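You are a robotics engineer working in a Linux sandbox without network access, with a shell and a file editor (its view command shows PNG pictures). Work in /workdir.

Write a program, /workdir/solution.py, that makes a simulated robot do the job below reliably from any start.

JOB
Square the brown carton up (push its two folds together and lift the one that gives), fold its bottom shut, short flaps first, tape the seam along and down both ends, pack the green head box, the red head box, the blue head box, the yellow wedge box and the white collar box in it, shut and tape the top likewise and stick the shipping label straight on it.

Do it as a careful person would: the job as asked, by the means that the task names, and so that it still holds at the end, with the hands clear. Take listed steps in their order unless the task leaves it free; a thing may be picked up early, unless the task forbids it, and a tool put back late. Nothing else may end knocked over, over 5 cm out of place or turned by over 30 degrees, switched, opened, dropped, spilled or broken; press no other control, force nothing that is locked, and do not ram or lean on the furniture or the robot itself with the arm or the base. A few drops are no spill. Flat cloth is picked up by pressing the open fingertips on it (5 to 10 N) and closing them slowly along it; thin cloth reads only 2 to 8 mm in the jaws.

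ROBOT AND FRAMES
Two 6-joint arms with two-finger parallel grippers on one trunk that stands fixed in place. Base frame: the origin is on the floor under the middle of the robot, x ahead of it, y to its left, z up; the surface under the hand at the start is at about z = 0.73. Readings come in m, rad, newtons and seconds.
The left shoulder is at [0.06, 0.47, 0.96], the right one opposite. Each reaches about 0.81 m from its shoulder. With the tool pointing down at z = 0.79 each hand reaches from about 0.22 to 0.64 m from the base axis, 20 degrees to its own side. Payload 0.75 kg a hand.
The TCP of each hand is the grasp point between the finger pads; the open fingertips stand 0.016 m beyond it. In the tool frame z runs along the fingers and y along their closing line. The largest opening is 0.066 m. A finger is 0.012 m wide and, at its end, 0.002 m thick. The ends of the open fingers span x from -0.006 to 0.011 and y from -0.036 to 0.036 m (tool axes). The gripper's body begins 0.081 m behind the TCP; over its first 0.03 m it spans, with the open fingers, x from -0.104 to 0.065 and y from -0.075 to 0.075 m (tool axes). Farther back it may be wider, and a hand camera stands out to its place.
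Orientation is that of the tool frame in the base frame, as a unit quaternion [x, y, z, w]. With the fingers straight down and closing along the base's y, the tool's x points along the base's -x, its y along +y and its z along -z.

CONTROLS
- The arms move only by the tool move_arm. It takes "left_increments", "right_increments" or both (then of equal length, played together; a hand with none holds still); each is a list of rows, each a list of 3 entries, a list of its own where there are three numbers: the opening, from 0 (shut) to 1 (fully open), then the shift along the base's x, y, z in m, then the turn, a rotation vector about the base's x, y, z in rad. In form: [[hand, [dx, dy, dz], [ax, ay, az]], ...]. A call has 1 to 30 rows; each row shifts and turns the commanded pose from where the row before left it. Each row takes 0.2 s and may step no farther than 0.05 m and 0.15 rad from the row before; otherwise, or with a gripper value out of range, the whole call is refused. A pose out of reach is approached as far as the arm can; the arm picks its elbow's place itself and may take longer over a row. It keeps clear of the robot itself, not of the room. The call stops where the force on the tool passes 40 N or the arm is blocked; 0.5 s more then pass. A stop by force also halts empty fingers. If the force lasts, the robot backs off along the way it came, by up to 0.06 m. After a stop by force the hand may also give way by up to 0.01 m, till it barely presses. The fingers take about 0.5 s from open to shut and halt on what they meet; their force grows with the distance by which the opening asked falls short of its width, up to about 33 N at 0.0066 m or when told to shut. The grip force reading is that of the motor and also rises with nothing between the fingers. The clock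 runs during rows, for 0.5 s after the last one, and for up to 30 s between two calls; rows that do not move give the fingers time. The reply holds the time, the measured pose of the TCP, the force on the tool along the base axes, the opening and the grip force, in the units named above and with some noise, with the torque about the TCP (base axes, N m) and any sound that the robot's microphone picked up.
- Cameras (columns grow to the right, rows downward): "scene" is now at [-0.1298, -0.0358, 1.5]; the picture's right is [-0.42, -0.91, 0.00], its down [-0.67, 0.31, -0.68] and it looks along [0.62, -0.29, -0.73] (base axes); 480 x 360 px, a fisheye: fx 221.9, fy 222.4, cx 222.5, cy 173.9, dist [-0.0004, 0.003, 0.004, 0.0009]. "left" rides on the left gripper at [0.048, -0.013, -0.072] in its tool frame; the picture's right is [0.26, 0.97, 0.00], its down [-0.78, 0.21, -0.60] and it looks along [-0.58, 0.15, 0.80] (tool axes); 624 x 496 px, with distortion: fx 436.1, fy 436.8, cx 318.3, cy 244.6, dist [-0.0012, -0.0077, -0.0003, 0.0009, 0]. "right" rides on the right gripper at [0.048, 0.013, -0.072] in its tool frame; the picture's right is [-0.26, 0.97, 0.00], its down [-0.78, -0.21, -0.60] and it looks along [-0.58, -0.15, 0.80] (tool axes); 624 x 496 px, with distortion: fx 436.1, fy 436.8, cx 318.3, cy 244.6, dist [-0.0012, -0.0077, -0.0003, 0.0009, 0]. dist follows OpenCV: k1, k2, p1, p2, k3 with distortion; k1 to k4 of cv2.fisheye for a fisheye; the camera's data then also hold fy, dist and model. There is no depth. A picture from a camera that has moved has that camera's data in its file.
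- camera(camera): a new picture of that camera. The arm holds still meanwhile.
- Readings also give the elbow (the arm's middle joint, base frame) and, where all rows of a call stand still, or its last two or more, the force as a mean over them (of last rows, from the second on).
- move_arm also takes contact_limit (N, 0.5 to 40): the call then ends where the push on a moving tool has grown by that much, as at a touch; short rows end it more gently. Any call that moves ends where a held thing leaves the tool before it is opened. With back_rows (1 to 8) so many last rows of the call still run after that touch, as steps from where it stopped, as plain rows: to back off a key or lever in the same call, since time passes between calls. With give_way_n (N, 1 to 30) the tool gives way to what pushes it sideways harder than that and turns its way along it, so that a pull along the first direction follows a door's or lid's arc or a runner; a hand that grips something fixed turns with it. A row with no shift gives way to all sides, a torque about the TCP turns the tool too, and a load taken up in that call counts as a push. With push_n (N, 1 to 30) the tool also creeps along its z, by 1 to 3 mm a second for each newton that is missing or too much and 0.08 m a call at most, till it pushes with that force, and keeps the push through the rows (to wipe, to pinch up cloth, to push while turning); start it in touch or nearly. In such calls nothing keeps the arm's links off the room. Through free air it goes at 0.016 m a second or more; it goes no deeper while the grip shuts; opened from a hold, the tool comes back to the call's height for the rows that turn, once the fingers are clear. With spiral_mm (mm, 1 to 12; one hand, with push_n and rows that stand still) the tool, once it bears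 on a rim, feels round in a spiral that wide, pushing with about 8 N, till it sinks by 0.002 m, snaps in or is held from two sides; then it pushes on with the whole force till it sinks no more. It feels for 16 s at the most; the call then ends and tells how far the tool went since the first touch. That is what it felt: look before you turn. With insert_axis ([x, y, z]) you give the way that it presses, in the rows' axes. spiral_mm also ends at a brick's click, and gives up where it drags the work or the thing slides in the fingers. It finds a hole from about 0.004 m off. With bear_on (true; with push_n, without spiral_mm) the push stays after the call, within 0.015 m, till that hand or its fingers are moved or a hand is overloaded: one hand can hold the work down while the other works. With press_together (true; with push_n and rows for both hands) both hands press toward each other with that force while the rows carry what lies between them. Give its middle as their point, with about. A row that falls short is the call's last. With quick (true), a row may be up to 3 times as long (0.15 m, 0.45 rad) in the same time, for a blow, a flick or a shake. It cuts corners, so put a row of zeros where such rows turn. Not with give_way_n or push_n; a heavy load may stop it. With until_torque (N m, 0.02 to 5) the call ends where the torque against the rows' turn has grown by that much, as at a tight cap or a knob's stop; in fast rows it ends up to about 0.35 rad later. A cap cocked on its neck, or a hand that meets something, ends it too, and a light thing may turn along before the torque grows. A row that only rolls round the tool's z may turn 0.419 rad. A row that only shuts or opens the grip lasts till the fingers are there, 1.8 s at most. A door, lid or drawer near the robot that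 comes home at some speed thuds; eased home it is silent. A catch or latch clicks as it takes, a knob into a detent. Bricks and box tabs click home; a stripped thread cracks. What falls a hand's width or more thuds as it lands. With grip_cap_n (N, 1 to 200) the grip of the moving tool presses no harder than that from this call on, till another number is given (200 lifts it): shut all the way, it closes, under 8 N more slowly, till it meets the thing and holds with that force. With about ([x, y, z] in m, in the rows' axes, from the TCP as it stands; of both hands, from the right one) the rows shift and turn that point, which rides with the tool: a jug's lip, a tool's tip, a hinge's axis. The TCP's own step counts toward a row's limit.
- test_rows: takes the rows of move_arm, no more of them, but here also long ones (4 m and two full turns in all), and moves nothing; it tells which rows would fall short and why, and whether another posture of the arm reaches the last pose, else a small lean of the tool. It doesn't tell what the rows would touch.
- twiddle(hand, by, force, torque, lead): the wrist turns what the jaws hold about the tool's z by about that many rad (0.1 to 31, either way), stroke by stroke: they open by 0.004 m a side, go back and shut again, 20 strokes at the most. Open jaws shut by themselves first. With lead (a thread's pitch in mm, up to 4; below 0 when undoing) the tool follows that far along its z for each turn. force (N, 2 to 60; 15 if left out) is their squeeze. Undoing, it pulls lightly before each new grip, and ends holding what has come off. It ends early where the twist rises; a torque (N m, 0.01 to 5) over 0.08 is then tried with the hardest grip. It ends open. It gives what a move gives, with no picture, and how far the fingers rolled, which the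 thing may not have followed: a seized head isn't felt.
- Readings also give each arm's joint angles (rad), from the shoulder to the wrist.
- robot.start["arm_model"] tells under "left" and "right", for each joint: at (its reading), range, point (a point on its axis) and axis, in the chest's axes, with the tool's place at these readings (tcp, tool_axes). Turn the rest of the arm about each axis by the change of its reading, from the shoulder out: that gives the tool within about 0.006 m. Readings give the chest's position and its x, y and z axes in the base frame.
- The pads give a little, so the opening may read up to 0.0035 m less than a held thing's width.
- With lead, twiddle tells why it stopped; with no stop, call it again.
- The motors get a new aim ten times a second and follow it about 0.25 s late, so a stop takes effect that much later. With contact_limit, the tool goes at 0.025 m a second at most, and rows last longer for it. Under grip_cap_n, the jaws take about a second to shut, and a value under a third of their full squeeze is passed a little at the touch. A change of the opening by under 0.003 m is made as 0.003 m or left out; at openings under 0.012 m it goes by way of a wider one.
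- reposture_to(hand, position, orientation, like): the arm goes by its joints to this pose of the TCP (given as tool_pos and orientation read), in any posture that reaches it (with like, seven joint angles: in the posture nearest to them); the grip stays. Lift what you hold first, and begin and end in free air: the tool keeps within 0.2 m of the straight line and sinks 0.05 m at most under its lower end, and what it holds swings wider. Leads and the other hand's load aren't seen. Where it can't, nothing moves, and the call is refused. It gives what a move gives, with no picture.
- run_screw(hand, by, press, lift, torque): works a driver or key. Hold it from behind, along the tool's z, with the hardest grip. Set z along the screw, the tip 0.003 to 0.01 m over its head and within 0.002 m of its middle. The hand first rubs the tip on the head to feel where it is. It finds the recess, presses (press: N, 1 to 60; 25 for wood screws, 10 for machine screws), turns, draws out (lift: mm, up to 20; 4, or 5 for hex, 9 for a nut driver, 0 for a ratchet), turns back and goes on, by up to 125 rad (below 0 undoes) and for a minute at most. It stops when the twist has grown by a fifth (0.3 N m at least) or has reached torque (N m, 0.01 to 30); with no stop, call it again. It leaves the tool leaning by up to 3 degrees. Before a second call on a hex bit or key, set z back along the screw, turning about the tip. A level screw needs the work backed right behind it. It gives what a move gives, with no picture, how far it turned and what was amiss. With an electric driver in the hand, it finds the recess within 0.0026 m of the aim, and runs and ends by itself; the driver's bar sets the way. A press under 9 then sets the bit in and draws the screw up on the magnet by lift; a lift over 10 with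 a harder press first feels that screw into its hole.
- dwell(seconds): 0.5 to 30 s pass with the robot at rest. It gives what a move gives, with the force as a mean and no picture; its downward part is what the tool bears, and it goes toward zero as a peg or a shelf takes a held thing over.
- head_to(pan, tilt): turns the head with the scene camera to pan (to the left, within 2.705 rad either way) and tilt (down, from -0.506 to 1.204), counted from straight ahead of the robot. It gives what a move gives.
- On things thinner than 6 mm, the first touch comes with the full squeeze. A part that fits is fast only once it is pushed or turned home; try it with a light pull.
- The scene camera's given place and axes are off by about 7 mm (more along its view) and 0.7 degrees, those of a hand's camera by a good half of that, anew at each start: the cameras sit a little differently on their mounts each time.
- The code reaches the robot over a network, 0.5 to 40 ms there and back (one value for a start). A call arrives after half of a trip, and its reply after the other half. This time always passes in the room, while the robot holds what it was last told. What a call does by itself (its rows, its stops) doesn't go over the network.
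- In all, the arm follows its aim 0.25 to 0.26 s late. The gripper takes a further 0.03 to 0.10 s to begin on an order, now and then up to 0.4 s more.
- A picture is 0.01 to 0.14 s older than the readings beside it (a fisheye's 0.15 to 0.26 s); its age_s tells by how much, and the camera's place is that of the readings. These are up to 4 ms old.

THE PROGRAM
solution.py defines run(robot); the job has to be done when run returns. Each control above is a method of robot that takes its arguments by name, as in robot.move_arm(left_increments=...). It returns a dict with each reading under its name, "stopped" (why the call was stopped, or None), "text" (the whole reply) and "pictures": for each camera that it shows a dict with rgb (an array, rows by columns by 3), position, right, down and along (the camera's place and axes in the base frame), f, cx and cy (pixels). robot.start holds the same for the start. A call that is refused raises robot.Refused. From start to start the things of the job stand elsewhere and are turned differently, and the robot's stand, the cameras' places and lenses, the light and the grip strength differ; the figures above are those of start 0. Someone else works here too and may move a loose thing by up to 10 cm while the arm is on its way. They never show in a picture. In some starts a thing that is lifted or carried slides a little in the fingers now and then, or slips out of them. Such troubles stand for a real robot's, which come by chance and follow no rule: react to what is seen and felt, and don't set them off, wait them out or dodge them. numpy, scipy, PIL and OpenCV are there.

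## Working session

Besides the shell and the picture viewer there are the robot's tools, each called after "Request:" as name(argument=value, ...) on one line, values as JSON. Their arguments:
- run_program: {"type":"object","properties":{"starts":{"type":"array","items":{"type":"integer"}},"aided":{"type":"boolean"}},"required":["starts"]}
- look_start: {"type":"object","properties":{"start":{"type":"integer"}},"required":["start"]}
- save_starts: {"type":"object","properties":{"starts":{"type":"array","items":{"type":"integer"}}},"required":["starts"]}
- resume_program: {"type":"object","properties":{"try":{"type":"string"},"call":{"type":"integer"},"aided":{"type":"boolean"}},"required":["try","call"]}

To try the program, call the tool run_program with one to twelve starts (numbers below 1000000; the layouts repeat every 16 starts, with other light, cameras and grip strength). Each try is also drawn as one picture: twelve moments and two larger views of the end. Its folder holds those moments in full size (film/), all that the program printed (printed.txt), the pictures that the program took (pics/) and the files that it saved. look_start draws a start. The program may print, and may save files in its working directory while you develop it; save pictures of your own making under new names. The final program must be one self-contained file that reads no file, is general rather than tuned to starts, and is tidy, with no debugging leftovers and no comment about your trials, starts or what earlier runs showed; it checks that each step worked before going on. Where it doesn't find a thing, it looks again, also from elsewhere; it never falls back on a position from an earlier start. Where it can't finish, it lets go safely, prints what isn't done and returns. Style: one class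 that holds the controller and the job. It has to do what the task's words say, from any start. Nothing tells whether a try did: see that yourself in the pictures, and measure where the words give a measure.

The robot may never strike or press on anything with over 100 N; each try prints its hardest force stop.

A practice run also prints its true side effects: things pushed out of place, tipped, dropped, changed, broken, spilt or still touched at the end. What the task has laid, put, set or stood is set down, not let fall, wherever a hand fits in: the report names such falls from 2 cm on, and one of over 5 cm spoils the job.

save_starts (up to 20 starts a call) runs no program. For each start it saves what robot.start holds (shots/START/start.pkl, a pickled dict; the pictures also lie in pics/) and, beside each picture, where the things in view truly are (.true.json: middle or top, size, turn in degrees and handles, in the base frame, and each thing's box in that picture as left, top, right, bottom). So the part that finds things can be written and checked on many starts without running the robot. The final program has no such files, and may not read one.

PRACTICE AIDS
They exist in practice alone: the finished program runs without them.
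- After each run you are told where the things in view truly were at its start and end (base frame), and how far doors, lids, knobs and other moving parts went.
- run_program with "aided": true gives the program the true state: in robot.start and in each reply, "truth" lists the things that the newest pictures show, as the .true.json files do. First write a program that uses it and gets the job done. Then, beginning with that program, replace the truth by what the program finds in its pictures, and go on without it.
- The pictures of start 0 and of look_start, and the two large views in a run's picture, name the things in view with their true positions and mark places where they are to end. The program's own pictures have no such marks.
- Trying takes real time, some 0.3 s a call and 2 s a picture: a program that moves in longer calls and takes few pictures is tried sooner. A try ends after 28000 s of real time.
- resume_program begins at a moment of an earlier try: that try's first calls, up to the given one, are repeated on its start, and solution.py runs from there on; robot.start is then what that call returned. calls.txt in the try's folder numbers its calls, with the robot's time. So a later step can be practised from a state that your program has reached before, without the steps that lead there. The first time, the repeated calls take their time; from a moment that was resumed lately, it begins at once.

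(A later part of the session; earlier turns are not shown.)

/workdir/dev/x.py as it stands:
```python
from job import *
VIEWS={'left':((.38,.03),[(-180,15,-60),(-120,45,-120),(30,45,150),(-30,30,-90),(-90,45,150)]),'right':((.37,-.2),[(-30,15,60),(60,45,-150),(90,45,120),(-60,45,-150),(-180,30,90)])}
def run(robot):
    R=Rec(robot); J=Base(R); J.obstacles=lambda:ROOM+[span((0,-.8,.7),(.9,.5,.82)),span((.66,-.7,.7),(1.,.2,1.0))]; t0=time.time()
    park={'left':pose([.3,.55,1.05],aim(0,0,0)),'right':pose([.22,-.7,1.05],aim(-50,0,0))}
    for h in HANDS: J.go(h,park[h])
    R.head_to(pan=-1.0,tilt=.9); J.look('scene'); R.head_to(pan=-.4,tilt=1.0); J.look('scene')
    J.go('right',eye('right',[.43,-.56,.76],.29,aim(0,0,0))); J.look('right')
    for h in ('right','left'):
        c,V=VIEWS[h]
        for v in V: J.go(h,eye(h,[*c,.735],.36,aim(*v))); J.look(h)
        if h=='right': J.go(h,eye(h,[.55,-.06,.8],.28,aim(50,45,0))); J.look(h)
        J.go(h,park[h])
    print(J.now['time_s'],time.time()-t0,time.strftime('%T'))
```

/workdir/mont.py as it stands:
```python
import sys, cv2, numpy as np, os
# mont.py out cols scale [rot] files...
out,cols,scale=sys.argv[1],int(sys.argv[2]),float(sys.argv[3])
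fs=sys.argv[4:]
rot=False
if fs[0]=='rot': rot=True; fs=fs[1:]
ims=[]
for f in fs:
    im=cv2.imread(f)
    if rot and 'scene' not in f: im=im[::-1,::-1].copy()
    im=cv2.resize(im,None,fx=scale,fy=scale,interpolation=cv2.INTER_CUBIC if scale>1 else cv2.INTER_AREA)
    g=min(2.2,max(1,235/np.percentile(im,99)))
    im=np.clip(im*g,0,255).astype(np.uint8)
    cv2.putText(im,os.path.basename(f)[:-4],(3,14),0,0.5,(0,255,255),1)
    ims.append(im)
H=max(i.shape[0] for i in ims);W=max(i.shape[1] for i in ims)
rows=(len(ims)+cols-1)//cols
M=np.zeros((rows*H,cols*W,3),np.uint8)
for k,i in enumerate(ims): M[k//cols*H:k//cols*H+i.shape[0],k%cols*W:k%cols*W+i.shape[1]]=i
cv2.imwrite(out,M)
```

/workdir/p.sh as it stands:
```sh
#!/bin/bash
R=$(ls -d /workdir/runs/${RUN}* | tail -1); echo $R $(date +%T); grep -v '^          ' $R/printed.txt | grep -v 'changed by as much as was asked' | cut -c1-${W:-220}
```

```bash
cd /workdir && R=$(ls -d runs/050*)/pics && python3 mont.py tmp/a.png 3 0.75 rot $R/303_right.png $R/310_right.png $R/332_left.png $R/309_scene.png $R/331_scene.png $R/347_left.png
```

```text
(no output)
```

View /workdir/tmp/a.png

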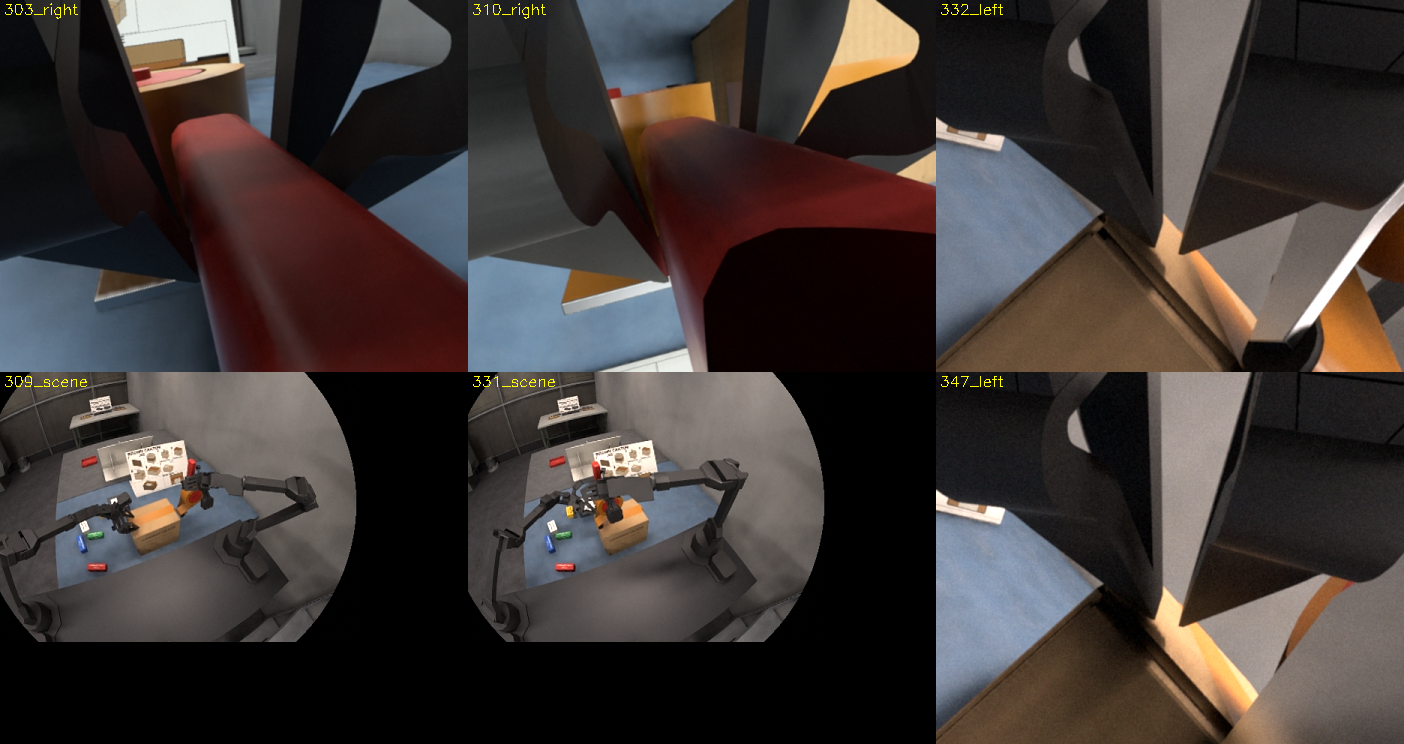

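```bash
cd /workdir && for r in 017 020; do RUN=$r W=150 ./p.sh | grep -v mark; done; RUN=021 W=150 ./p.sh | head -4; RUN=023 W=150 ./p.sh; grep -n "def \|short(" runs/028*/x.py | head; cat runs/027*/x.py | tail -12
```

```text
/workdir/runs/017_start0 13:22:10
{'left': np.float64(0.7272973547760964), 'right': np.float64(0.7302124589731651)} [53.1132 48.5868 80.5006 27.6739 33.4034 32.3721] [ -7.2193  26.4134
11 2.0 L(365 -19 742) e(21 22 2) F(-8 28 15) w0 R(360 -405 748) e(13 -35 -0) F(1 -24 -1) w0 | fw(360 -137 732) y-91 t0 lw:2
12 5 L(365 -19 742) e(21 22 2) F(-8 27 16) w0 R(362 -405 754) e(15 -35 -2) F(2 -23 -3) w0 | fw(361 -137 732) y-91 t0 lw:4
13 9 L(366 -19 742) e(21 22 2) F(-8 28 15) w0 R(363 -404 766) e(16 -35 -0) F(2 -24 -2) w0 | fw(361 -137 732) y-91 t0 lw:9
14 14 L(366 -19 743) e(20 20 2) F(-6 22 15) w0 R(361 -401 779) e(14 -33 0) F(0 -22 -1) w0 | fw(361 -137 732) y-91 t0 lw:14
15 22 L(366 -19 743) e(19 18 2) F(-2 17 11) w0 R(361 -396 799) e(12 -29 1) F(-0 -19 2) w0 | fw(361 -138 732) y-91 t0 lw:22
16 32 L(366 -19 742) e(17 15 2) F(-1 14 13) w0 R(361 -386 821) e(10 -25 1) F(-1 -18 5) w0 | fw(361 -138 732) y-91 t0 lw:31
17 45 L(366 -19 742) e(15 13 2) F(-0 11 11) w0 R(362 -366 849) e(10 -21 3) F(-4 -16 9) w0 | fw(361 -139 732) y-91 t0 lw:45
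18  L(368 -14 739) e(16 11 2) F(-0 10 4) w0 R(363 -362 852) e(9 -18 2) F(-3 -12 8) w0 | fw(362 -138 732) y-91 t0 lw:47
19 60 L(368 -14 739) e(13 8 2) F(-1 6 4) w0 R(359 -329 869) e(4 -8 0) F(-0 -5 0) w0 | fw(362 -139 732) y-92 t0 lw:62
20 75 L(368 -14 739) e(13 8 2) F(-0 4 3) w0 R(358 -290 882) e(3 -5 -0) F(-1 -3 -2) w0 | fw(362 -139 733) y-92 t0 lw:79
21 90 L(367 -15 739) e(13 8 2) F(0 4 3) w0 R(358 -253 887) e(3 -6 1) F(-4 -4 1) w0 | fw(362 -140 737) y-92 t2 lw:92
22 100 L(369 -13 739) e(15 9 3) F(-0 11 2) w0 R(365 -242 880) e(10 -22 -3) F(-5 -14 0) w0 | fw(366 -139 734) y-90 t1 lw:98
24 free L(366 -16 739) e(11 7 2) F(0 3 3) w0 R(355 -301 880) e(0 -0 -3) F(4 1 -1) w0 | fw(359 -141 736) y-92 t2 lw:73
25  L(366 -16 739) e(11 7 2) F(0 3 3) w0 R(355 -301 880) e(0 -0 -3) F(4 1 -1) w0 | fw(359 -142 736) y-92 t2 lw:74
26  L(366 -16 739) e(11 7 2) F(0 3 3) w0 R(355 -301 880) e(0 -0 -3) F(4 1 -1) w0 | fw(358 -143 736) y-92 t2 lw:74
......................................................................................................................................................
/workdir/runs/020_start0 13:22:10
29 free L(362 -17 739) e(-4 -6 0) F(3 -5 0) w0 R(356 -359 881) e(1 1 -2) F(4 0 -1) w0 | C(357 -201 781) x(2 100 0) z(100 -2 0) sh39.19999999999999 
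[ 0.3603 -0.3659  0.8114] [ 0.3603 -0.3031  0.8318]
31 ready L(362 -16 739) e(-4 -5 -0) F(2 -5 -0) w0 R(362 -355 843) e(1 -0 -0) F(0 -0 2) w66 | C(357 -201 781) x(2 100 0) z(100 -2 0) sh39.1999999999999
32  L(368 -16 739) e(2 4 2) F(-3 7 3) w0 R(357 -335 841) e(-3 -7 -3) F(-3 -6 4) w66 | C(357 -197 783) x(2 100 0) z(100 -2 0) sh40.599999999999994 
33 55 L(373 -13 739) e(7 8 2) F(-3 9 4) w0 R(360 -310 861) e(-1 -12 -8) F(-3 -11 8) w66 | C(359 -182 793) x(2 100 -0) z(100 -2 -0) sh52.0 
34 70 L(374 -12 739) e(9 8 2) F(-4 10 6) w0 R(362 -271 884) e(2 -8 -3) F(-1 -5 7) w66 | C(362 -162 804) x(2 100 0) z(100 -2 0) sh70.0 
35 85 L(374 -12 739) e(9 8 2) F(-4 9 6) w0 R(362 -230 893) e(2 -5 -2) F(-2 -5 6) w66 | C(362 -139 809) x(2 100 1) z(100 -2 0) sh88.3 
36 95 L(374 -12 739) e(9 8 2) F(-2 8 3) w0 R(362 -207 892) e(2 -9 -3) F(-4 -8 7) w66 | C(362 -127 809) x(2 100 1) z(100 -2 0) sh98.6 
37 pin L(374 -12 739) e(9 8 2) F(-3 10 3) w0 R(363 -206 892) e(3 -2 3) F(-2 -5 15) w66 | C(362 -127 809) x(2 100 1) z(100 -2 -0) sh99.0 
38 left gone L(368 178 891) e(3 -6 2) F(3 -2 -2) w0 R(363 -203 890) e(3 1 2) F(2 0 8) w66 | C(362 -125 807) x(2 100 -0) z(100 -2 0) sh100.1 
40  L(367 179 891) e(1 -5 2) F(4 -1 -3) w0 R(363 -191 897) e(3 -0 1) F(1 -1 8) w66 | C(362 -120 806) x(2 100 -0) z(100 -2 0) sh104.1 
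42 125 L(367 179 891) e(1 -5 2) F(2 -2 -3) w0 R(359 -135 867) e(-2 -2 -4) F(-2 -2 3) w66 | C(356 -95 791) x(1 100 -0) z(100 -1 0) sh130.4 
44 free L(367 179 891) e(1 -5 2) F(3 -1 -2) w0 R(355 -207 916) e(-6 0 -16) F(0 1 -1) w66 | C(353 -168 805) x(1 100 -0) z(100 -1 0) sh72.4 
......................................................................................................................................................
/workdir/runs/021_start0 13:22:10
44 max L(367 179 891) e(1 -5 2) F(3 -2 -2) w0 R(367 -106 857) e(7 -1 16) F(-5 -10 23) w65 | C(365 -71 786) x(2 100 -0) z(100 -2 0) sh135.0 
46 free L(367 179 891) e(1 -4 2) F(2 -2 -1) w0 R(354 -230 932) e(-6 0 -15) F(0 -0 -2) w66 | C(354 -151 808) x(-0 100 -0) z(100 0 0) sh83.7 
== mark  call 46 t=79.9 real=15
/workdir/runs/023_start0 13:22:10
52 at flap R(247 -271 825) e(-1 -5 -3) F(-1 -2 2) w46 | C(354 -152 808) x(-1 100 -0) z(100 1 -0) sh83.3 
54 shut R(248 -269 825) e(-0 -3 -3) F(-1 -0 0) w2 | C(354 -154 808) x(-1 100 0) z(100 1 0) sh84.6 
56 0 R(262 -232 930) e(-2 -4 -8) F(-3 -4 -1) w2 | C(349 -119 861) x(2 100 -2) z(87 -2 -50) sh84.8 
58 4 R(301 -194 977) e(-1 -2 -9) F(-3 -2 -1) w2 | C(349 -81 876) x(7 100 -0) z(50 -3 -86) sh87.8 
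60 8 R(354 -159 961) e(4 -5 -1) F(-4 -5 6) w2 | C(353 -46 854) x(14 99 -0) z(0 -0 -100) sh92.0 
63  R(391 -161 993) e(-1 -2 -11) F(-7 -5 -1) w34 | C(355 -45 854) x(14 99 0) z(-0 0 -100) sh91.2 
== mark  call 63 t=97.5 real=39
[array([ 25.,  13., 123.,  72.,  45., -28.]), array([ 32.,  46.,  42.,  34., 126.,  53.])]
......................................................................................................................................................
2:def run(robot):
4:    both=lambda A,**k:{h:[J.short(h,a,**k) for a in A] for h in HANDS}
from job import *
def run(robot):
    R=Rec(robot); J=Job(R); restore(J,'026',102); rep=Job.rep=staticmethod(reporter(R,J)); J.see(); J.W=J.rim()
    both=lambda A,**k:{h:[J.short(h,a,**k) for a in A] for h in HANDS}
    J.ok(J.move(**both([20,35,45]),speed=.08,keep=True)); J.settle(*HANDS); 
    J.ok(J.move(**both(range(50,141,10)),speed=.06,keep=True,wait=1)); J.look('scene'); rep(140)
    for out in (0,.005,.01,.015):
        J.ok(J.move(**both([150],out=out),speed=.03,keep=True,wait=1)); J.look('scene'); rep(out)
    R.mark(J)
    J.ok(J.move(**both(range(150,9,-10)),speed=.08,keep=True,wait=2)); J.see(); rep('free'); R.mark(J)
```

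```bash
cd /workdir && ls && ls src dev tmp | head -120 && cat mk.sh && wc -l src/*.py && cat src/00_head.py src/10_geom.py
```

```text
dev
mk.sh
mont.py
p.sh
pics
runs
shots
solution.py
src
start0
tmp
tools_view.py
v.sh
z.sh
dev:
base.py
dry.py
harness.py
job.py
lay.py
plot.py
real.py
stub.py
vis.py
x.py

src:
00_head.py
10_geom.py
20_kin.py
30_vis.py
40_ctrl.py
50_see.py

tmp:
a.png
b.png
cal.pkl
cal0.pkl
cal1.pkl
cal10.pkl
cal11.pkl
cal12.pkl
cal13.pkl
cal14.pkl
cal15.pkl
cal2.pkl
cal3.pkl
cal4.pkl
cal5.pkl
cal6.pkl
cal7.pkl
cal8.pkl
cal9.pkl
col.py
dry0.py
fing.pkl
g.py
k.py
off.py
off2.py
off3.py
off4.py
right0.png
right1.png
scene0.png
scene1.png
scene2.png
scene3.png
st.py
st2.py
st3.py
t.py
t2.py
views.py
views2.py
#!/bin/bash
cat /workdir/src/*.py > /workdir/dev/real.py
   46 src/00_head.py
  165 src/10_geom.py
  127 src/20_kin.py
  225 src/30_vis.py
  178 src/40_ctrl.py
   94 src/50_see.py
  835 total
"""Squares, tapes, packs and labels a carton with two arms.

Poses are 4 x 4 matrices in the base frame. Lengths are in metres, forces in newtons, joint angles in
radians and all other angles in degrees.
"""
import math

import cv2
import numpy as np
from scipy.ndimage import map_coordinates
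from scipy.spatial.transform import Rotation

X, Y, UP = np.eye(3)
HANDS = ('left', 'right')
OTHER = {'left': 'right', 'right': 'left'}
SIDE = {'left': 1, 'right': -1}

# The arms.
SHOULDER = {hand: np.array([.06, .47 * SIDE[hand], .96]) for hand in HANDS}
UPPER_ARM, FOREARM, TOOL, ELBOW_BEND = .3059, .3, .1997, .1957
LIMITS = np.array([[-3.054, 3.054], [-1.815, 1.2217], [.035, 3.106],
                   [-3.054, 3.054], [-1.8326, 2.199], [-3.054, 3.054]])
SERVO_GIVE = 1 / np.array([75., 260., 150., 38., 95., 40.])  # rad per N m, seen by the motors
LINK_GIVE = np.array([0, .0002, .0005, .006, .005, 0])  # rad per N m, unseen by the motors
STRIDE = np.array([1, 1, .8, .45, .45, .3])  # how much of the arm each joint swings
JAW = .066
TIP = np.array([.0035, 0, .017])
LENS = {hand: (np.array([.048, -.013 * SIDE[hand], -.072]), np.array([-.58, .15 * SIDE[hand], .8]))
        for hand in HANDS}
FINGER_BALLS = np.array([[.0035, .002, .011, .006], [.002, .006, -.005, .01],
                         [0, .011, -.025, .015], [-.003, .016, -.05, .02]])
PALM_BALLS = np.array(
    [[x, y, -.095, .022] for x in (-.02, .01) for y in (-.055, -.028, 0, .028, .055)]
    + [[-.085, 0, -.108, .034], [-.05, 0, -.12, .025], [.05, .013, -.08, .018], [.05, -.013, -.08, .018],
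       [0, 0, -.135, .04], [0, 0, -.17, .04], [0, 0, -.2, .045]])

# The things.
TABLE = .73
LENGTH, WIDTH, HEIGHT, FLAP, BOARD = .22, .15, .096, .076, .0035
BOXES = {'green': (.092, .03, .03), 'red': (.098, .033, .033), 'blue': (.104, .035, .035),
         'yellow': (.07, .04, .03), 'white': (.08, .045, .028)}
BOX_WEIGHTS = {'green': 3., 'red': 4., 'blue': 5., 'yellow': 1., 'white': 1.}
LABEL, FEEDER = (.114, .076), (.118, .12, .075)
GUN_HEIGHT = .029  # of its handle's middle as it lies; the gun's x runs from there to its nose
ROLLER = np.array([.231, -.0326, 0])
ROLL = np.array([.1285, .026, 0])


# Geometry.

def unit(v):
    return np.asarray(v, float) / np.linalg.norm(v)


def cos(degrees):
    return math.cos(math.radians(degrees))


def sin(degrees):
    return math.sin(math.radians(degrees))


def rx(a):
    return np.array([[1, 0, 0], [0, cos(a), -sin(a)], [0, sin(a), cos(a)]])


def ry(a):
    return np.array([[cos(a), 0, sin(a)], [0, 1, 0], [-sin(a), 0, cos(a)]])


def rz(a):
    return np.array([[cos(a), -sin(a), 0], [sin(a), cos(a), 0], [0, 0, 1]])


def rotvec(matrix):
    return Rotation.from_matrix(matrix).as_rotvec()


def rotation(vector):
    return cv2.Rodrigues(np.array(vector, float))[0]


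def wrap(angle, period=360):
    return (angle + period / 2) % period - period / 2


def pose(position=(0, 0, 0), axes=None):
    frame = np.eye(4)
    frame[:3, 3] = position
    if axes is not None:
        frame[:3, :3] = axes
    return frame


def turned(axes):
    return pose(axes=axes)


def flat(place, height=TABLE):
    """The pose of a place on the table, given as x, y and heading."""
    return pose([place[0], place[1], height], rz(place[2]))


def heading(frame):
    return math.degrees(math.atan2(frame[1, 0], frame[0, 0]))


def inverse(frame):
    return pose(-frame[:3, :3].T @ frame[:3, 3], frame[:3, :3].T)


def apply(frame, points):
    return np.asarray(points, float) @ frame[:3, :3].T + frame[:3, 3]


def shifted(frame, step):
    return pose(frame[:3, 3] + step, frame[:3, :3])


def nudged(frame, twist):
    return frame @ pose(twist[:3], rotation(twist[3:]))


def difference(a, b):
    """The shift and the rotation vector from pose a to pose b."""
    return np.r_[b[:3, 3] - a[:3, 3], rotvec(b[:3, :3] @ a[:3, :3].T)]


def moved(frame, twist):
    return pose(frame[:3, 3] + twist[:3], rotation(twist[3:]) @ frame[:3, :3])


def blend(a, b, share):
    return moved(a, difference(a, b) * share)


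def aim(toward, tilt=0, roll=0):
    """Tool axes: straight down, leaned by tilt to point toward a heading, then rolled."""
    return rz(toward) @ ry(180 - tilt) @ rz(roll)


def tip_at(point, axes, tip=TIP):
    return pose(np.asarray(point, float) - axes @ tip, axes)


def eye_at(hand, point, distance, axes):
    """The tool pose from which that hand's camera looks at a point."""
    place, along = LENS[hand]
    return tip_at(point, axes, place + distance * unit(along))


# Shapes are lists of convex parts, each an array of its corners.

CUBE = np.array([[x, y, z] for x in (-.5, .5) for y in (-.5, .5) for z in (-.5, .5)])


def slab(size, middle=(0, 0, 0)):
    return CUBE * size + middle


def drum(middle, radius, low, high):
    return np.array([[radius * cos(a), radius * sin(a), z] for a in range(0, 360, 15) for z in (low, high)]) + middle


def placed(frame, parts):
    return [apply(frame, part) for part in parts]


def bounds(frame, parts):
    """A box round parts that are given in a frame, as its pose and half its size."""
    low, high = np.vstack(parts).min(0), np.vstack(parts).max(0)
    return frame @ pose((low + high) / 2), (high - low) / 2


def carton_parts(corner=90., upper=(0, 0, 0, 0), lower=(0, 0, 0, 0)):
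    """Walls and flaps about the carton's middle, in the order -y, -x, +y, +x; a flap is shut at 90 degrees."""
    long, short = X * LENGTH, np.array([-cos(corner), sin(corner), 0]) * WIDTH
    ring = np.array([long, 0 * long, short, short + long]) - (long + short) / 2
    parts = []
    for k in range(4):
        run = ring[(k + 1) % 4] - ring[k]
        size = np.linalg.norm(run)
        wall = pose(ring[k] + run / 2, rz(math.degrees(math.atan2(run[1], run[0])))) @ pose(Y * BOARD / 2)
        half = HEIGHT / 2 - .004 * (k % 2)
        parts.append(apply(wall, slab((size, BOARD, 2 * half))))
        for end, angle in ((1, upper[k]), (-1, lower[k])):
            hinge = wall @ pose(UP * end * half, rx(end * angle))
            parts.append(apply(hinge, slab((size - .006, BOARD, FLAP), UP * end * FLAP / 2)))
    return parts


def lying_pose(place, corner):
    """The carton lying on a long wall, whose middle is at the place and whose left fold is toward its heading."""
    return flat(place, TABLE + BOARD) @ pose([-cos(corner) * WIDTH / 2, 0, sin(corner) * WIDTH / 2], rx(90))


def gun_layers(frame):
    handle = slab((.133, .022, .03), (.0015, 0, 0))
    return [('red', placed(frame, [handle, drum(ROLL, .036, .025, .027)])),
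            ('brown', placed(frame, [drum(ROLL, .052, -.024, .024)]))]


def feeder_layers(place):
    """The place is that of the label; its heading leads from the loose end to the feeder."""
    label = slab((*LABEL, .0002), UP * FEEDER[2])
    body = slab(FEEDER, (.026, 0, FEEDER[2] / 2))
    return [('paper', placed(flat(place), [label])), ('grey', placed(flat(place), [label, body]))]


def box_layers(name, place, floor=TABLE):
    return [(name, placed(flat(place, floor), [slab(BOXES[name], UP * BOXES[name][2] / 2)]))]
```

```bash
cd /workdir && cat src/20_kin.py src/40_ctrl.py
```

```text
# Kinematics.

def chain(hand, q):
    """The tool's pose, and a point on each joint's axis with its direction."""
    s, d = -SIDE[hand], np.degrees(q)
    waist = rz(s * d[0])
    elbow = SHOULDER[hand] + waist @ ry(d[1] + math.degrees(ELBOW_BEND))[:, 2] * UPPER_ARM
    forearm = waist @ ry(d[1] + d[2])
    wrist = elbow + forearm[:, 2] * FOREARM
    palm = forearm @ rz(s * d[3]) @ ry(d[4])
    points = np.array([SHOULDER[hand], SHOULDER[hand], elbow, elbow, wrist, wrist])
    axes = np.array([s * UP, waist[:, 1], waist[:, 1], s * forearm[:, 2], palm[:, 1], s * palm[:, 2]])
    return pose(wrist + palm[:, 2] * TOOL, palm @ rz(s * d[5])), points, axes


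def forward(hand, q):
    return chain(hand, q)[0]


def solve(hand, frame, near=None, bend=1):
    """Joint angles for a tool pose, or None: those nearest to near, else those with the wrist bent that way."""
    s, wrist = -SIDE[hand], frame[:3, 3] - frame[:3, 2] * TOOL - SHOULDER[hand]
    reach = np.linalg.norm(wrist)
    if not .05 < reach < UPPER_ARM + FOREARM - 1e-4:
        return None
    waist, pitch = math.atan2(wrist[1], wrist[0]), math.acos(wrist[2] / reach)
    upper = pitch - math.acos((UPPER_ARM ** 2 + reach ** 2 - FOREARM ** 2) / (2 * UPPER_ARM * reach))
    fore = pitch + math.acos((FOREARM ** 2 + reach ** 2 - UPPER_ARM ** 2) / (2 * FOREARM * reach))
    m = (rz(math.degrees(waist)) @ ry(math.degrees(fore))).T @ frame[:3, :3]
    found = []
    for b in (bend,) if near is None else (1, -1):
        q = np.array([s * waist, upper - ELBOW_BEND, fore - upper + ELBOW_BEND,
                      s * math.atan2(b * m[1, 2], b * m[0, 2]), b * math.acos(np.clip(m[2, 2], -1, 1)),
                      s * math.atan2(b * m[2, 1], -b * m[2, 0])])
        if near is None:
            return q
        q[[3, 5]] += 2 * np.pi * np.round((near - q)[[3, 5]] / (2 * np.pi))
        found.append(q)
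    return min(found, key=lambda q: np.abs(q - near).sum())


def margin(q):
    """How far the joints are from their limits and the elbow from being straight."""
    return -1. if q is None else min(np.min(q - LIMITS[:, 0]), np.min(LIMITS[:, 1] - q), q[2] - .55)


def sag(hand, q):
    """The bend of each link under the arm's own weight."""
    tool, points, axes = chain(hand, q)
    shoulder, elbow, wrist = points[::2]
    masses = ((.8, shoulder + .7 * (elbow - shoulder), 2), (.7, (elbow + wrist) / 2, 3),
              (1., wrist + .085 * tool[:3, 2] - .008 * tool[:3, 0], 6))
    torque = np.zeros(6)
    for mass, middle, joints in masses:
        arm = middle - points[:joints]
        torque[:joints] += 9.81 * mass * (arm[:, 0] * axes[:joints, 1] - arm[:, 1] * axes[:joints, 0])
    return LINK_GIVE * torque


def hand_balls(opening):
    finger = FINGER_BALLS + [0, opening / 2, 0, 0]
    return np.vstack([finger, finger * [1, -1, 1, 1], PALM_BALLS])


def arm_balls(hand, q, balls):
    """Middles and radii of balls that cover the arm, with the given ones at its tool."""
    tool, points, _ = chain(hand, q)
    shoulder, elbow, wrist = points[::2]
    shares = np.arange(6)[:, None] / 6
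    middles = [apply(tool, balls[:, :3]), elbow + shares * (wrist - elbow), shoulder + shares[4:] * (elbow - shoulder)]
    return np.vstack(middles), np.r_[balls[:, 3], .055, .045, .04, .04, .04, .04, .05, .05]


def distances(points, boxes):
    """The signed distance from each point to the nearest of the boxes."""
    frames, halves = np.array([frame for frame, _ in boxes]), np.array([half for _, half in boxes])
    excess = np.abs((points - frames[:, None, :3, 3]) @ frames[:, :3, :3]) - halves[:, None]
    return (np.linalg.norm(np.maximum(excess, 0), axis=2) + np.minimum(excess.max(2), 0)).min(0)


def plan(start, goal, gap, room):
    """Joint-space waypoints whose gap to the surroundings is room, and near the ends as wide as they allow."""
    ends = ((start, gap(start)), (goal, gap(goal)))
    random = np.random.default_rng(0)

    def apart(a, b):
        return np.linalg.norm((a - b) * STRIDE, axis=-1)

    def free(a, b):
        steps = np.linspace(a, b, int(apart(a, b) / .03) + 2)[1:]
        return all(gap(q) >= min(room, *(g - .002 + .08 * apart(q, end) for end, g in ends)) for q in steps)

    if free(start, goal):
        return [start, goal]
    trees = ([[start]], [[goal]])
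    for attempt in range(2000):
        q = start + (goal - start) * random.random() + random.normal(size=6) * (.25 + attempt * .001) / STRIDE ** .5
        q = np.clip(q, LIMITS[:, 0] + .1, LIMITS[:, 1] - .1)
        if abs(q[4]) < .3 or q[4] * start[4] < 0 and q[4] * goal[4] < 0 or margin(q) < 0:
            continue
        halves = []
        for tree in trees:
            branch = tree[apart(np.array([b[-1] for b in tree]), q).argmin()]
            short = branch[-1] + (q - branch[-1]) * min(1, .15 / apart(branch[-1], q))
            if free(branch[-1], q):
                tree.append(branch + [q])
                halves.append(tree[-1])
            elif abs(short[4]) > .15 and free(branch[-1], short):
                tree.append(branch + [short])
        if len(halves) == 2:
            break
    else:
        return None
    way = halves[0] + halves[1][-2::-1]
    for _ in range(25):
        (i, u), (j, v) = (divmod(share, 1) for share in np.sort(random.random(2)) * (len(way) - 1))
        i, j = int(i), int(j)
        a, b = way[i] + u * (way[i + 1] - way[i]), way[j] + v * (way[j + 1] - way[j])
        if i < j and min(abs(a[4]), abs(b[4])) > .15 and free(a, b):
            way = way[:i + 1] + [a, b] + way[j + 1:]
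    kept = [0]
    while kept[-1] < len(way) - 1:
        i = kept[-1]
        kept.append(next((j for j in range(len(way) - 1, i + 1, -1) if free(way[i], way[j])), i + 1))
    return [way[i] for i in kept]


class CartonPacker:
    """Controls both arms and does the job."""

    def __init__(self, robot):
        self.robot, self.reply = robot, robot.start
        self.offsets = {hand: np.zeros(6) for hand in HANDS}
        self.mounts = {camera: np.zeros(6) for camera in (*HANDS, 'scene')}
        self.mats = {}
        self.grip = dict.fromkeys(HANDS, 1.)
        self.load = {hand: np.zeros((0, 4)) for hand in HANDS}  # balls round what is held, in tool axes
        self.weight = {hand: (TIP, 0.) for hand in HANDS}
        self.contact = dict.fromkeys(HANDS, TIP)
        self.push = {hand: np.zeros(3) for hand in HANDS}
        self.trim = {hand: np.zeros(6) for hand in HANDS}
        self.sent = {hand: self.reading(hand) for hand in HANDS}
        self.goal = {hand: self.tool(hand) for hand in HANDS}
        self.sounds = []
        self.places = {}
        self.carton = None

    # Readings.

    def reading(self, hand):
        return pose(self.reply[hand + '_tool_pos'], Rotation.from_quat(self.reply[hand + '_orientation']).as_matrix())

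    def joints(self, hand):
        return np.delete(np.array(self.reply[hand + '_joint angles']), 2)

    def width(self, hand):
        return self.reply[hand + '_width']

    def torques(self, hand, q):
        """What the joints bear from the push and from the weight that is held."""
        tool, points, axes = chain(hand, q)
        middle, weight = self.weight[hand]
        loads = ((self.contact[hand], self.push[hand]), (middle, UP * weight))
        return sum((np.cross(apply(tool, point) - points, force) * axes).sum(1) for point, force in loads)

    def error(self, hand, q):
        """How far each joint truly is from its reading."""
        return self.offsets[hand] + sag(hand, q) - LINK_GIVE * self.torques(hand, q)

    def tool(self, hand):
        q = self.joints(hand)
        return forward(hand, q + self.error(hand, q)) @ inverse(forward(hand, q)) @ self.reading(hand)

    def order(self, hand, q):
        """The joint angles to ask for so that the joints truly come to q."""
        return q - self.error(hand, q) + SERVO_GIVE * self.torques(hand, q)

    def miss(self, hand):
        return difference(self.tool(hand), self.goal[hand])

    def balls(self, hand):
        return np.vstack([hand_balls(max(self.width(hand), self.grip[hand] * JAW)), self.load[hand]])

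    # Motion.

    def play(self, rows, **options):
        """Sends one call of rows per hand; returns why it ended early, if it did."""
        self.reply = self.robot.move_arm(**{hand + '_increments': r for hand, r in rows.items()}, **options)
        self.sounds += [line for line in self.reply['text'].split('\n') if 'sound' in line]
        why = self.reply['stopped'] or next((key for key in self.reply if 'out of reach' in key), None)
        if why:
            for hand in rows:
                self.push[hand], self.trim[hand] = np.zeros(3), np.zeros(6)
                self.sent[hand], self.goal[hand] = self.reading(hand), self.tool(hand)
        return why

    def row(self, hand, target):
        step = difference(self.sent[hand], target)
        step[:3] *= min(1, .0499 / (np.linalg.norm(step[:3]) + 1e-9))
        step[3:] *= min(1, .149 / (np.linalg.norm(step[3:]) + 1e-9))
        self.sent[hand] = moved(self.sent[hand], step)
        return [self.grip[hand], step[:3].tolist(), step[3:].tolist()]

    def move(self, paths, speed=.15, turn=.5, push=None, wait=0, **options):
        """Moves hands together along straight lines through a pose or as many poses each.

        push gives the force with which each hand is to bear on its contact, at the end or at each pose.
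        """
        paths = {hand: [self.goal[hand], *np.reshape(path, (-1, 4, 4))] for hand, path in paths.items()}
        count = len(next(iter(paths.values()))) - 1
        forces = {hand: np.vstack([self.push[hand], np.broadcast_to((push or {}).get(hand, 0.), (count, 3))])
                  for hand in paths}
        costs = np.full(count, 1e-6)
        for hand, path in paths.items():
            steps = np.array([difference(a, b) for a, b in zip(path, path[1:])])
            costs = np.max([costs, np.linalg.norm(steps[:, :3], axis=1) / (.2 * speed),
                            np.linalg.norm(steps[:, 3:], axis=1) / (.2 * turn),
                            np.linalg.norm(np.diff(forces[hand], axis=0), axis=1) / 3], axis=0)
        total = np.r_[0, np.cumsum(costs)]
        shares = np.interp(np.linspace(0, total[-1], math.ceil(total[-1]) + 1)[1:], total, np.arange(count + 1))
        shares = np.r_[shares, [count] * wait]
        for first in range(0, len(shares), 30):
            rows = {hand: [] for hand in paths}
            for hand, path in paths.items():
                q = self.joints(hand)
                for share in shares[first:first + 30]:
                    k = min(int(share), count - 1)
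                    goal = self.goal[hand] = blend(path[k], path[k + 1], share - k)
                    self.push[hand] = forces[hand][k] + (share - k) * (forces[hand][k + 1] - forces[hand][k])
                    solved = solve(hand, goal, q)
                    q = q if solved is None else solved
                    target = forward(hand, self.order(hand, q)) @ inverse(forward(hand, q)) @ goal
                    rows[hand].append(self.row(hand, moved(target, self.trim[hand])))
            why = self.play(rows, **options)
            if why:
                return why
        return None

    def glide(self, paths, **options):
        """A move that has to run to its end."""
        why = self.move(paths, **options)
        require(not why, f'a move was cut short ({why})')

    def settle(self, *hands, within=.002, tries=3):
        """Makes up for what the joints' friction leaves of a move."""
        for _ in range(tries):
            off = [hand for hand in hands if np.linalg.norm(self.miss(hand)[:3]) > within]
            if not off:
                return
            for hand in off:
                self.trim[hand] = self.trim[hand] + .8 * self.miss(hand)
            self.glide({hand: self.goal[hand] for hand in off}, push=dict(self.push))

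    def jaws(self, hand, opening, rows=4):
        self.grip[hand] = min(opening / JAW, 1.)
        return self.move({hand: self.goal[hand]}, push=dict(self.push), wait=rows)

    def gap_function(self, hand, obstacles):
        """The distance of that arm, by its joint angles, from the obstacles and the other arm."""
        other, balls = OTHER[hand], self.balls(hand)
        others, sizes = arm_balls(other, self.joints(other) + self.offsets[other], self.balls(other))

        def gap(q):
            points, radii = arm_balls(hand, q, balls)
            between = np.linalg.norm(points[:, None] - others, axis=2) - radii[:, None] - sizes
            return min((distances(points, obstacles) - radii).min(), between.min() - .01)
        return gap

    def go(self, hand, goal, room=.025, speed=.22, bend=1):
        """Takes a hand to a pose by its joints, round everything that is known."""
        end = solve(hand, goal, bend=bend)
        require(margin(end) > 0, f'the {hand} hand cannot reach {goal[:3, 3].round(2)}')
        self.push[hand], self.trim[hand] = np.zeros(3), np.zeros(6)
        begin = solve(hand, self.sent[hand], self.joints(hand))
        begin = self.joints(hand) if begin is None else begin
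        way = plan(2 * begin - self.order(hand, begin), end, self.gap_function(hand, self.obstacles()), room)
        require(way, f'there is no free way for the {hand} hand')
        way = [begin] + [self.order(hand, q) for q in way[1:]]
        rows = []
        for a, b in zip(way, way[1:]):
            if a[4] * b[4] < 0:  # a straight wrist is crossed by its pitch alone
                straight, side = a + (b - a) * a[4] / (a[4] - b[4]), np.eye(6)[4] * np.sign(a[4]) * .15
                self.send(hand, rows + self.joint_rows(hand, a, straight + side, speed))
                rows, a = [], straight - side
                frame = self.sent[hand] = forward(hand, a)
                self.reply = self.robot.reposture_to(
                    hand=hand, position=frame[:3, 3].tolist(), like=np.insert(a, 2, 0).tolist(),
                    orientation=Rotation.from_matrix(frame[:3, :3]).as_quat().tolist())
            rows += self.joint_rows(hand, a, b, speed)
        self.goal[hand] = goal
        self.send(hand, rows)

    def joint_rows(self, hand, a, b, speed):
        frames = [forward(hand, q) for q in np.linspace(a, b, 21)]
        steps = np.array([difference(p, q) for p, q in zip(frames, frames[1:])]) * 20
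        count = max(np.abs(b - a).max() / .2, np.linalg.norm(steps[:, :3], axis=1).max() / (.2 * speed),
                    np.linalg.norm(steps[:, 3:], axis=1).max() / .13)
        return [self.row(hand, forward(hand, q)) for q in np.linspace(a, b, int(count) + 2)[1:]]

    def send(self, hand, rows):
        for first in range(0, len(rows), 30):
            why = self.play({hand: rows[first:first + 30]})
            require(not why, f'the {hand} hand was stopped on its way ({why})')
```

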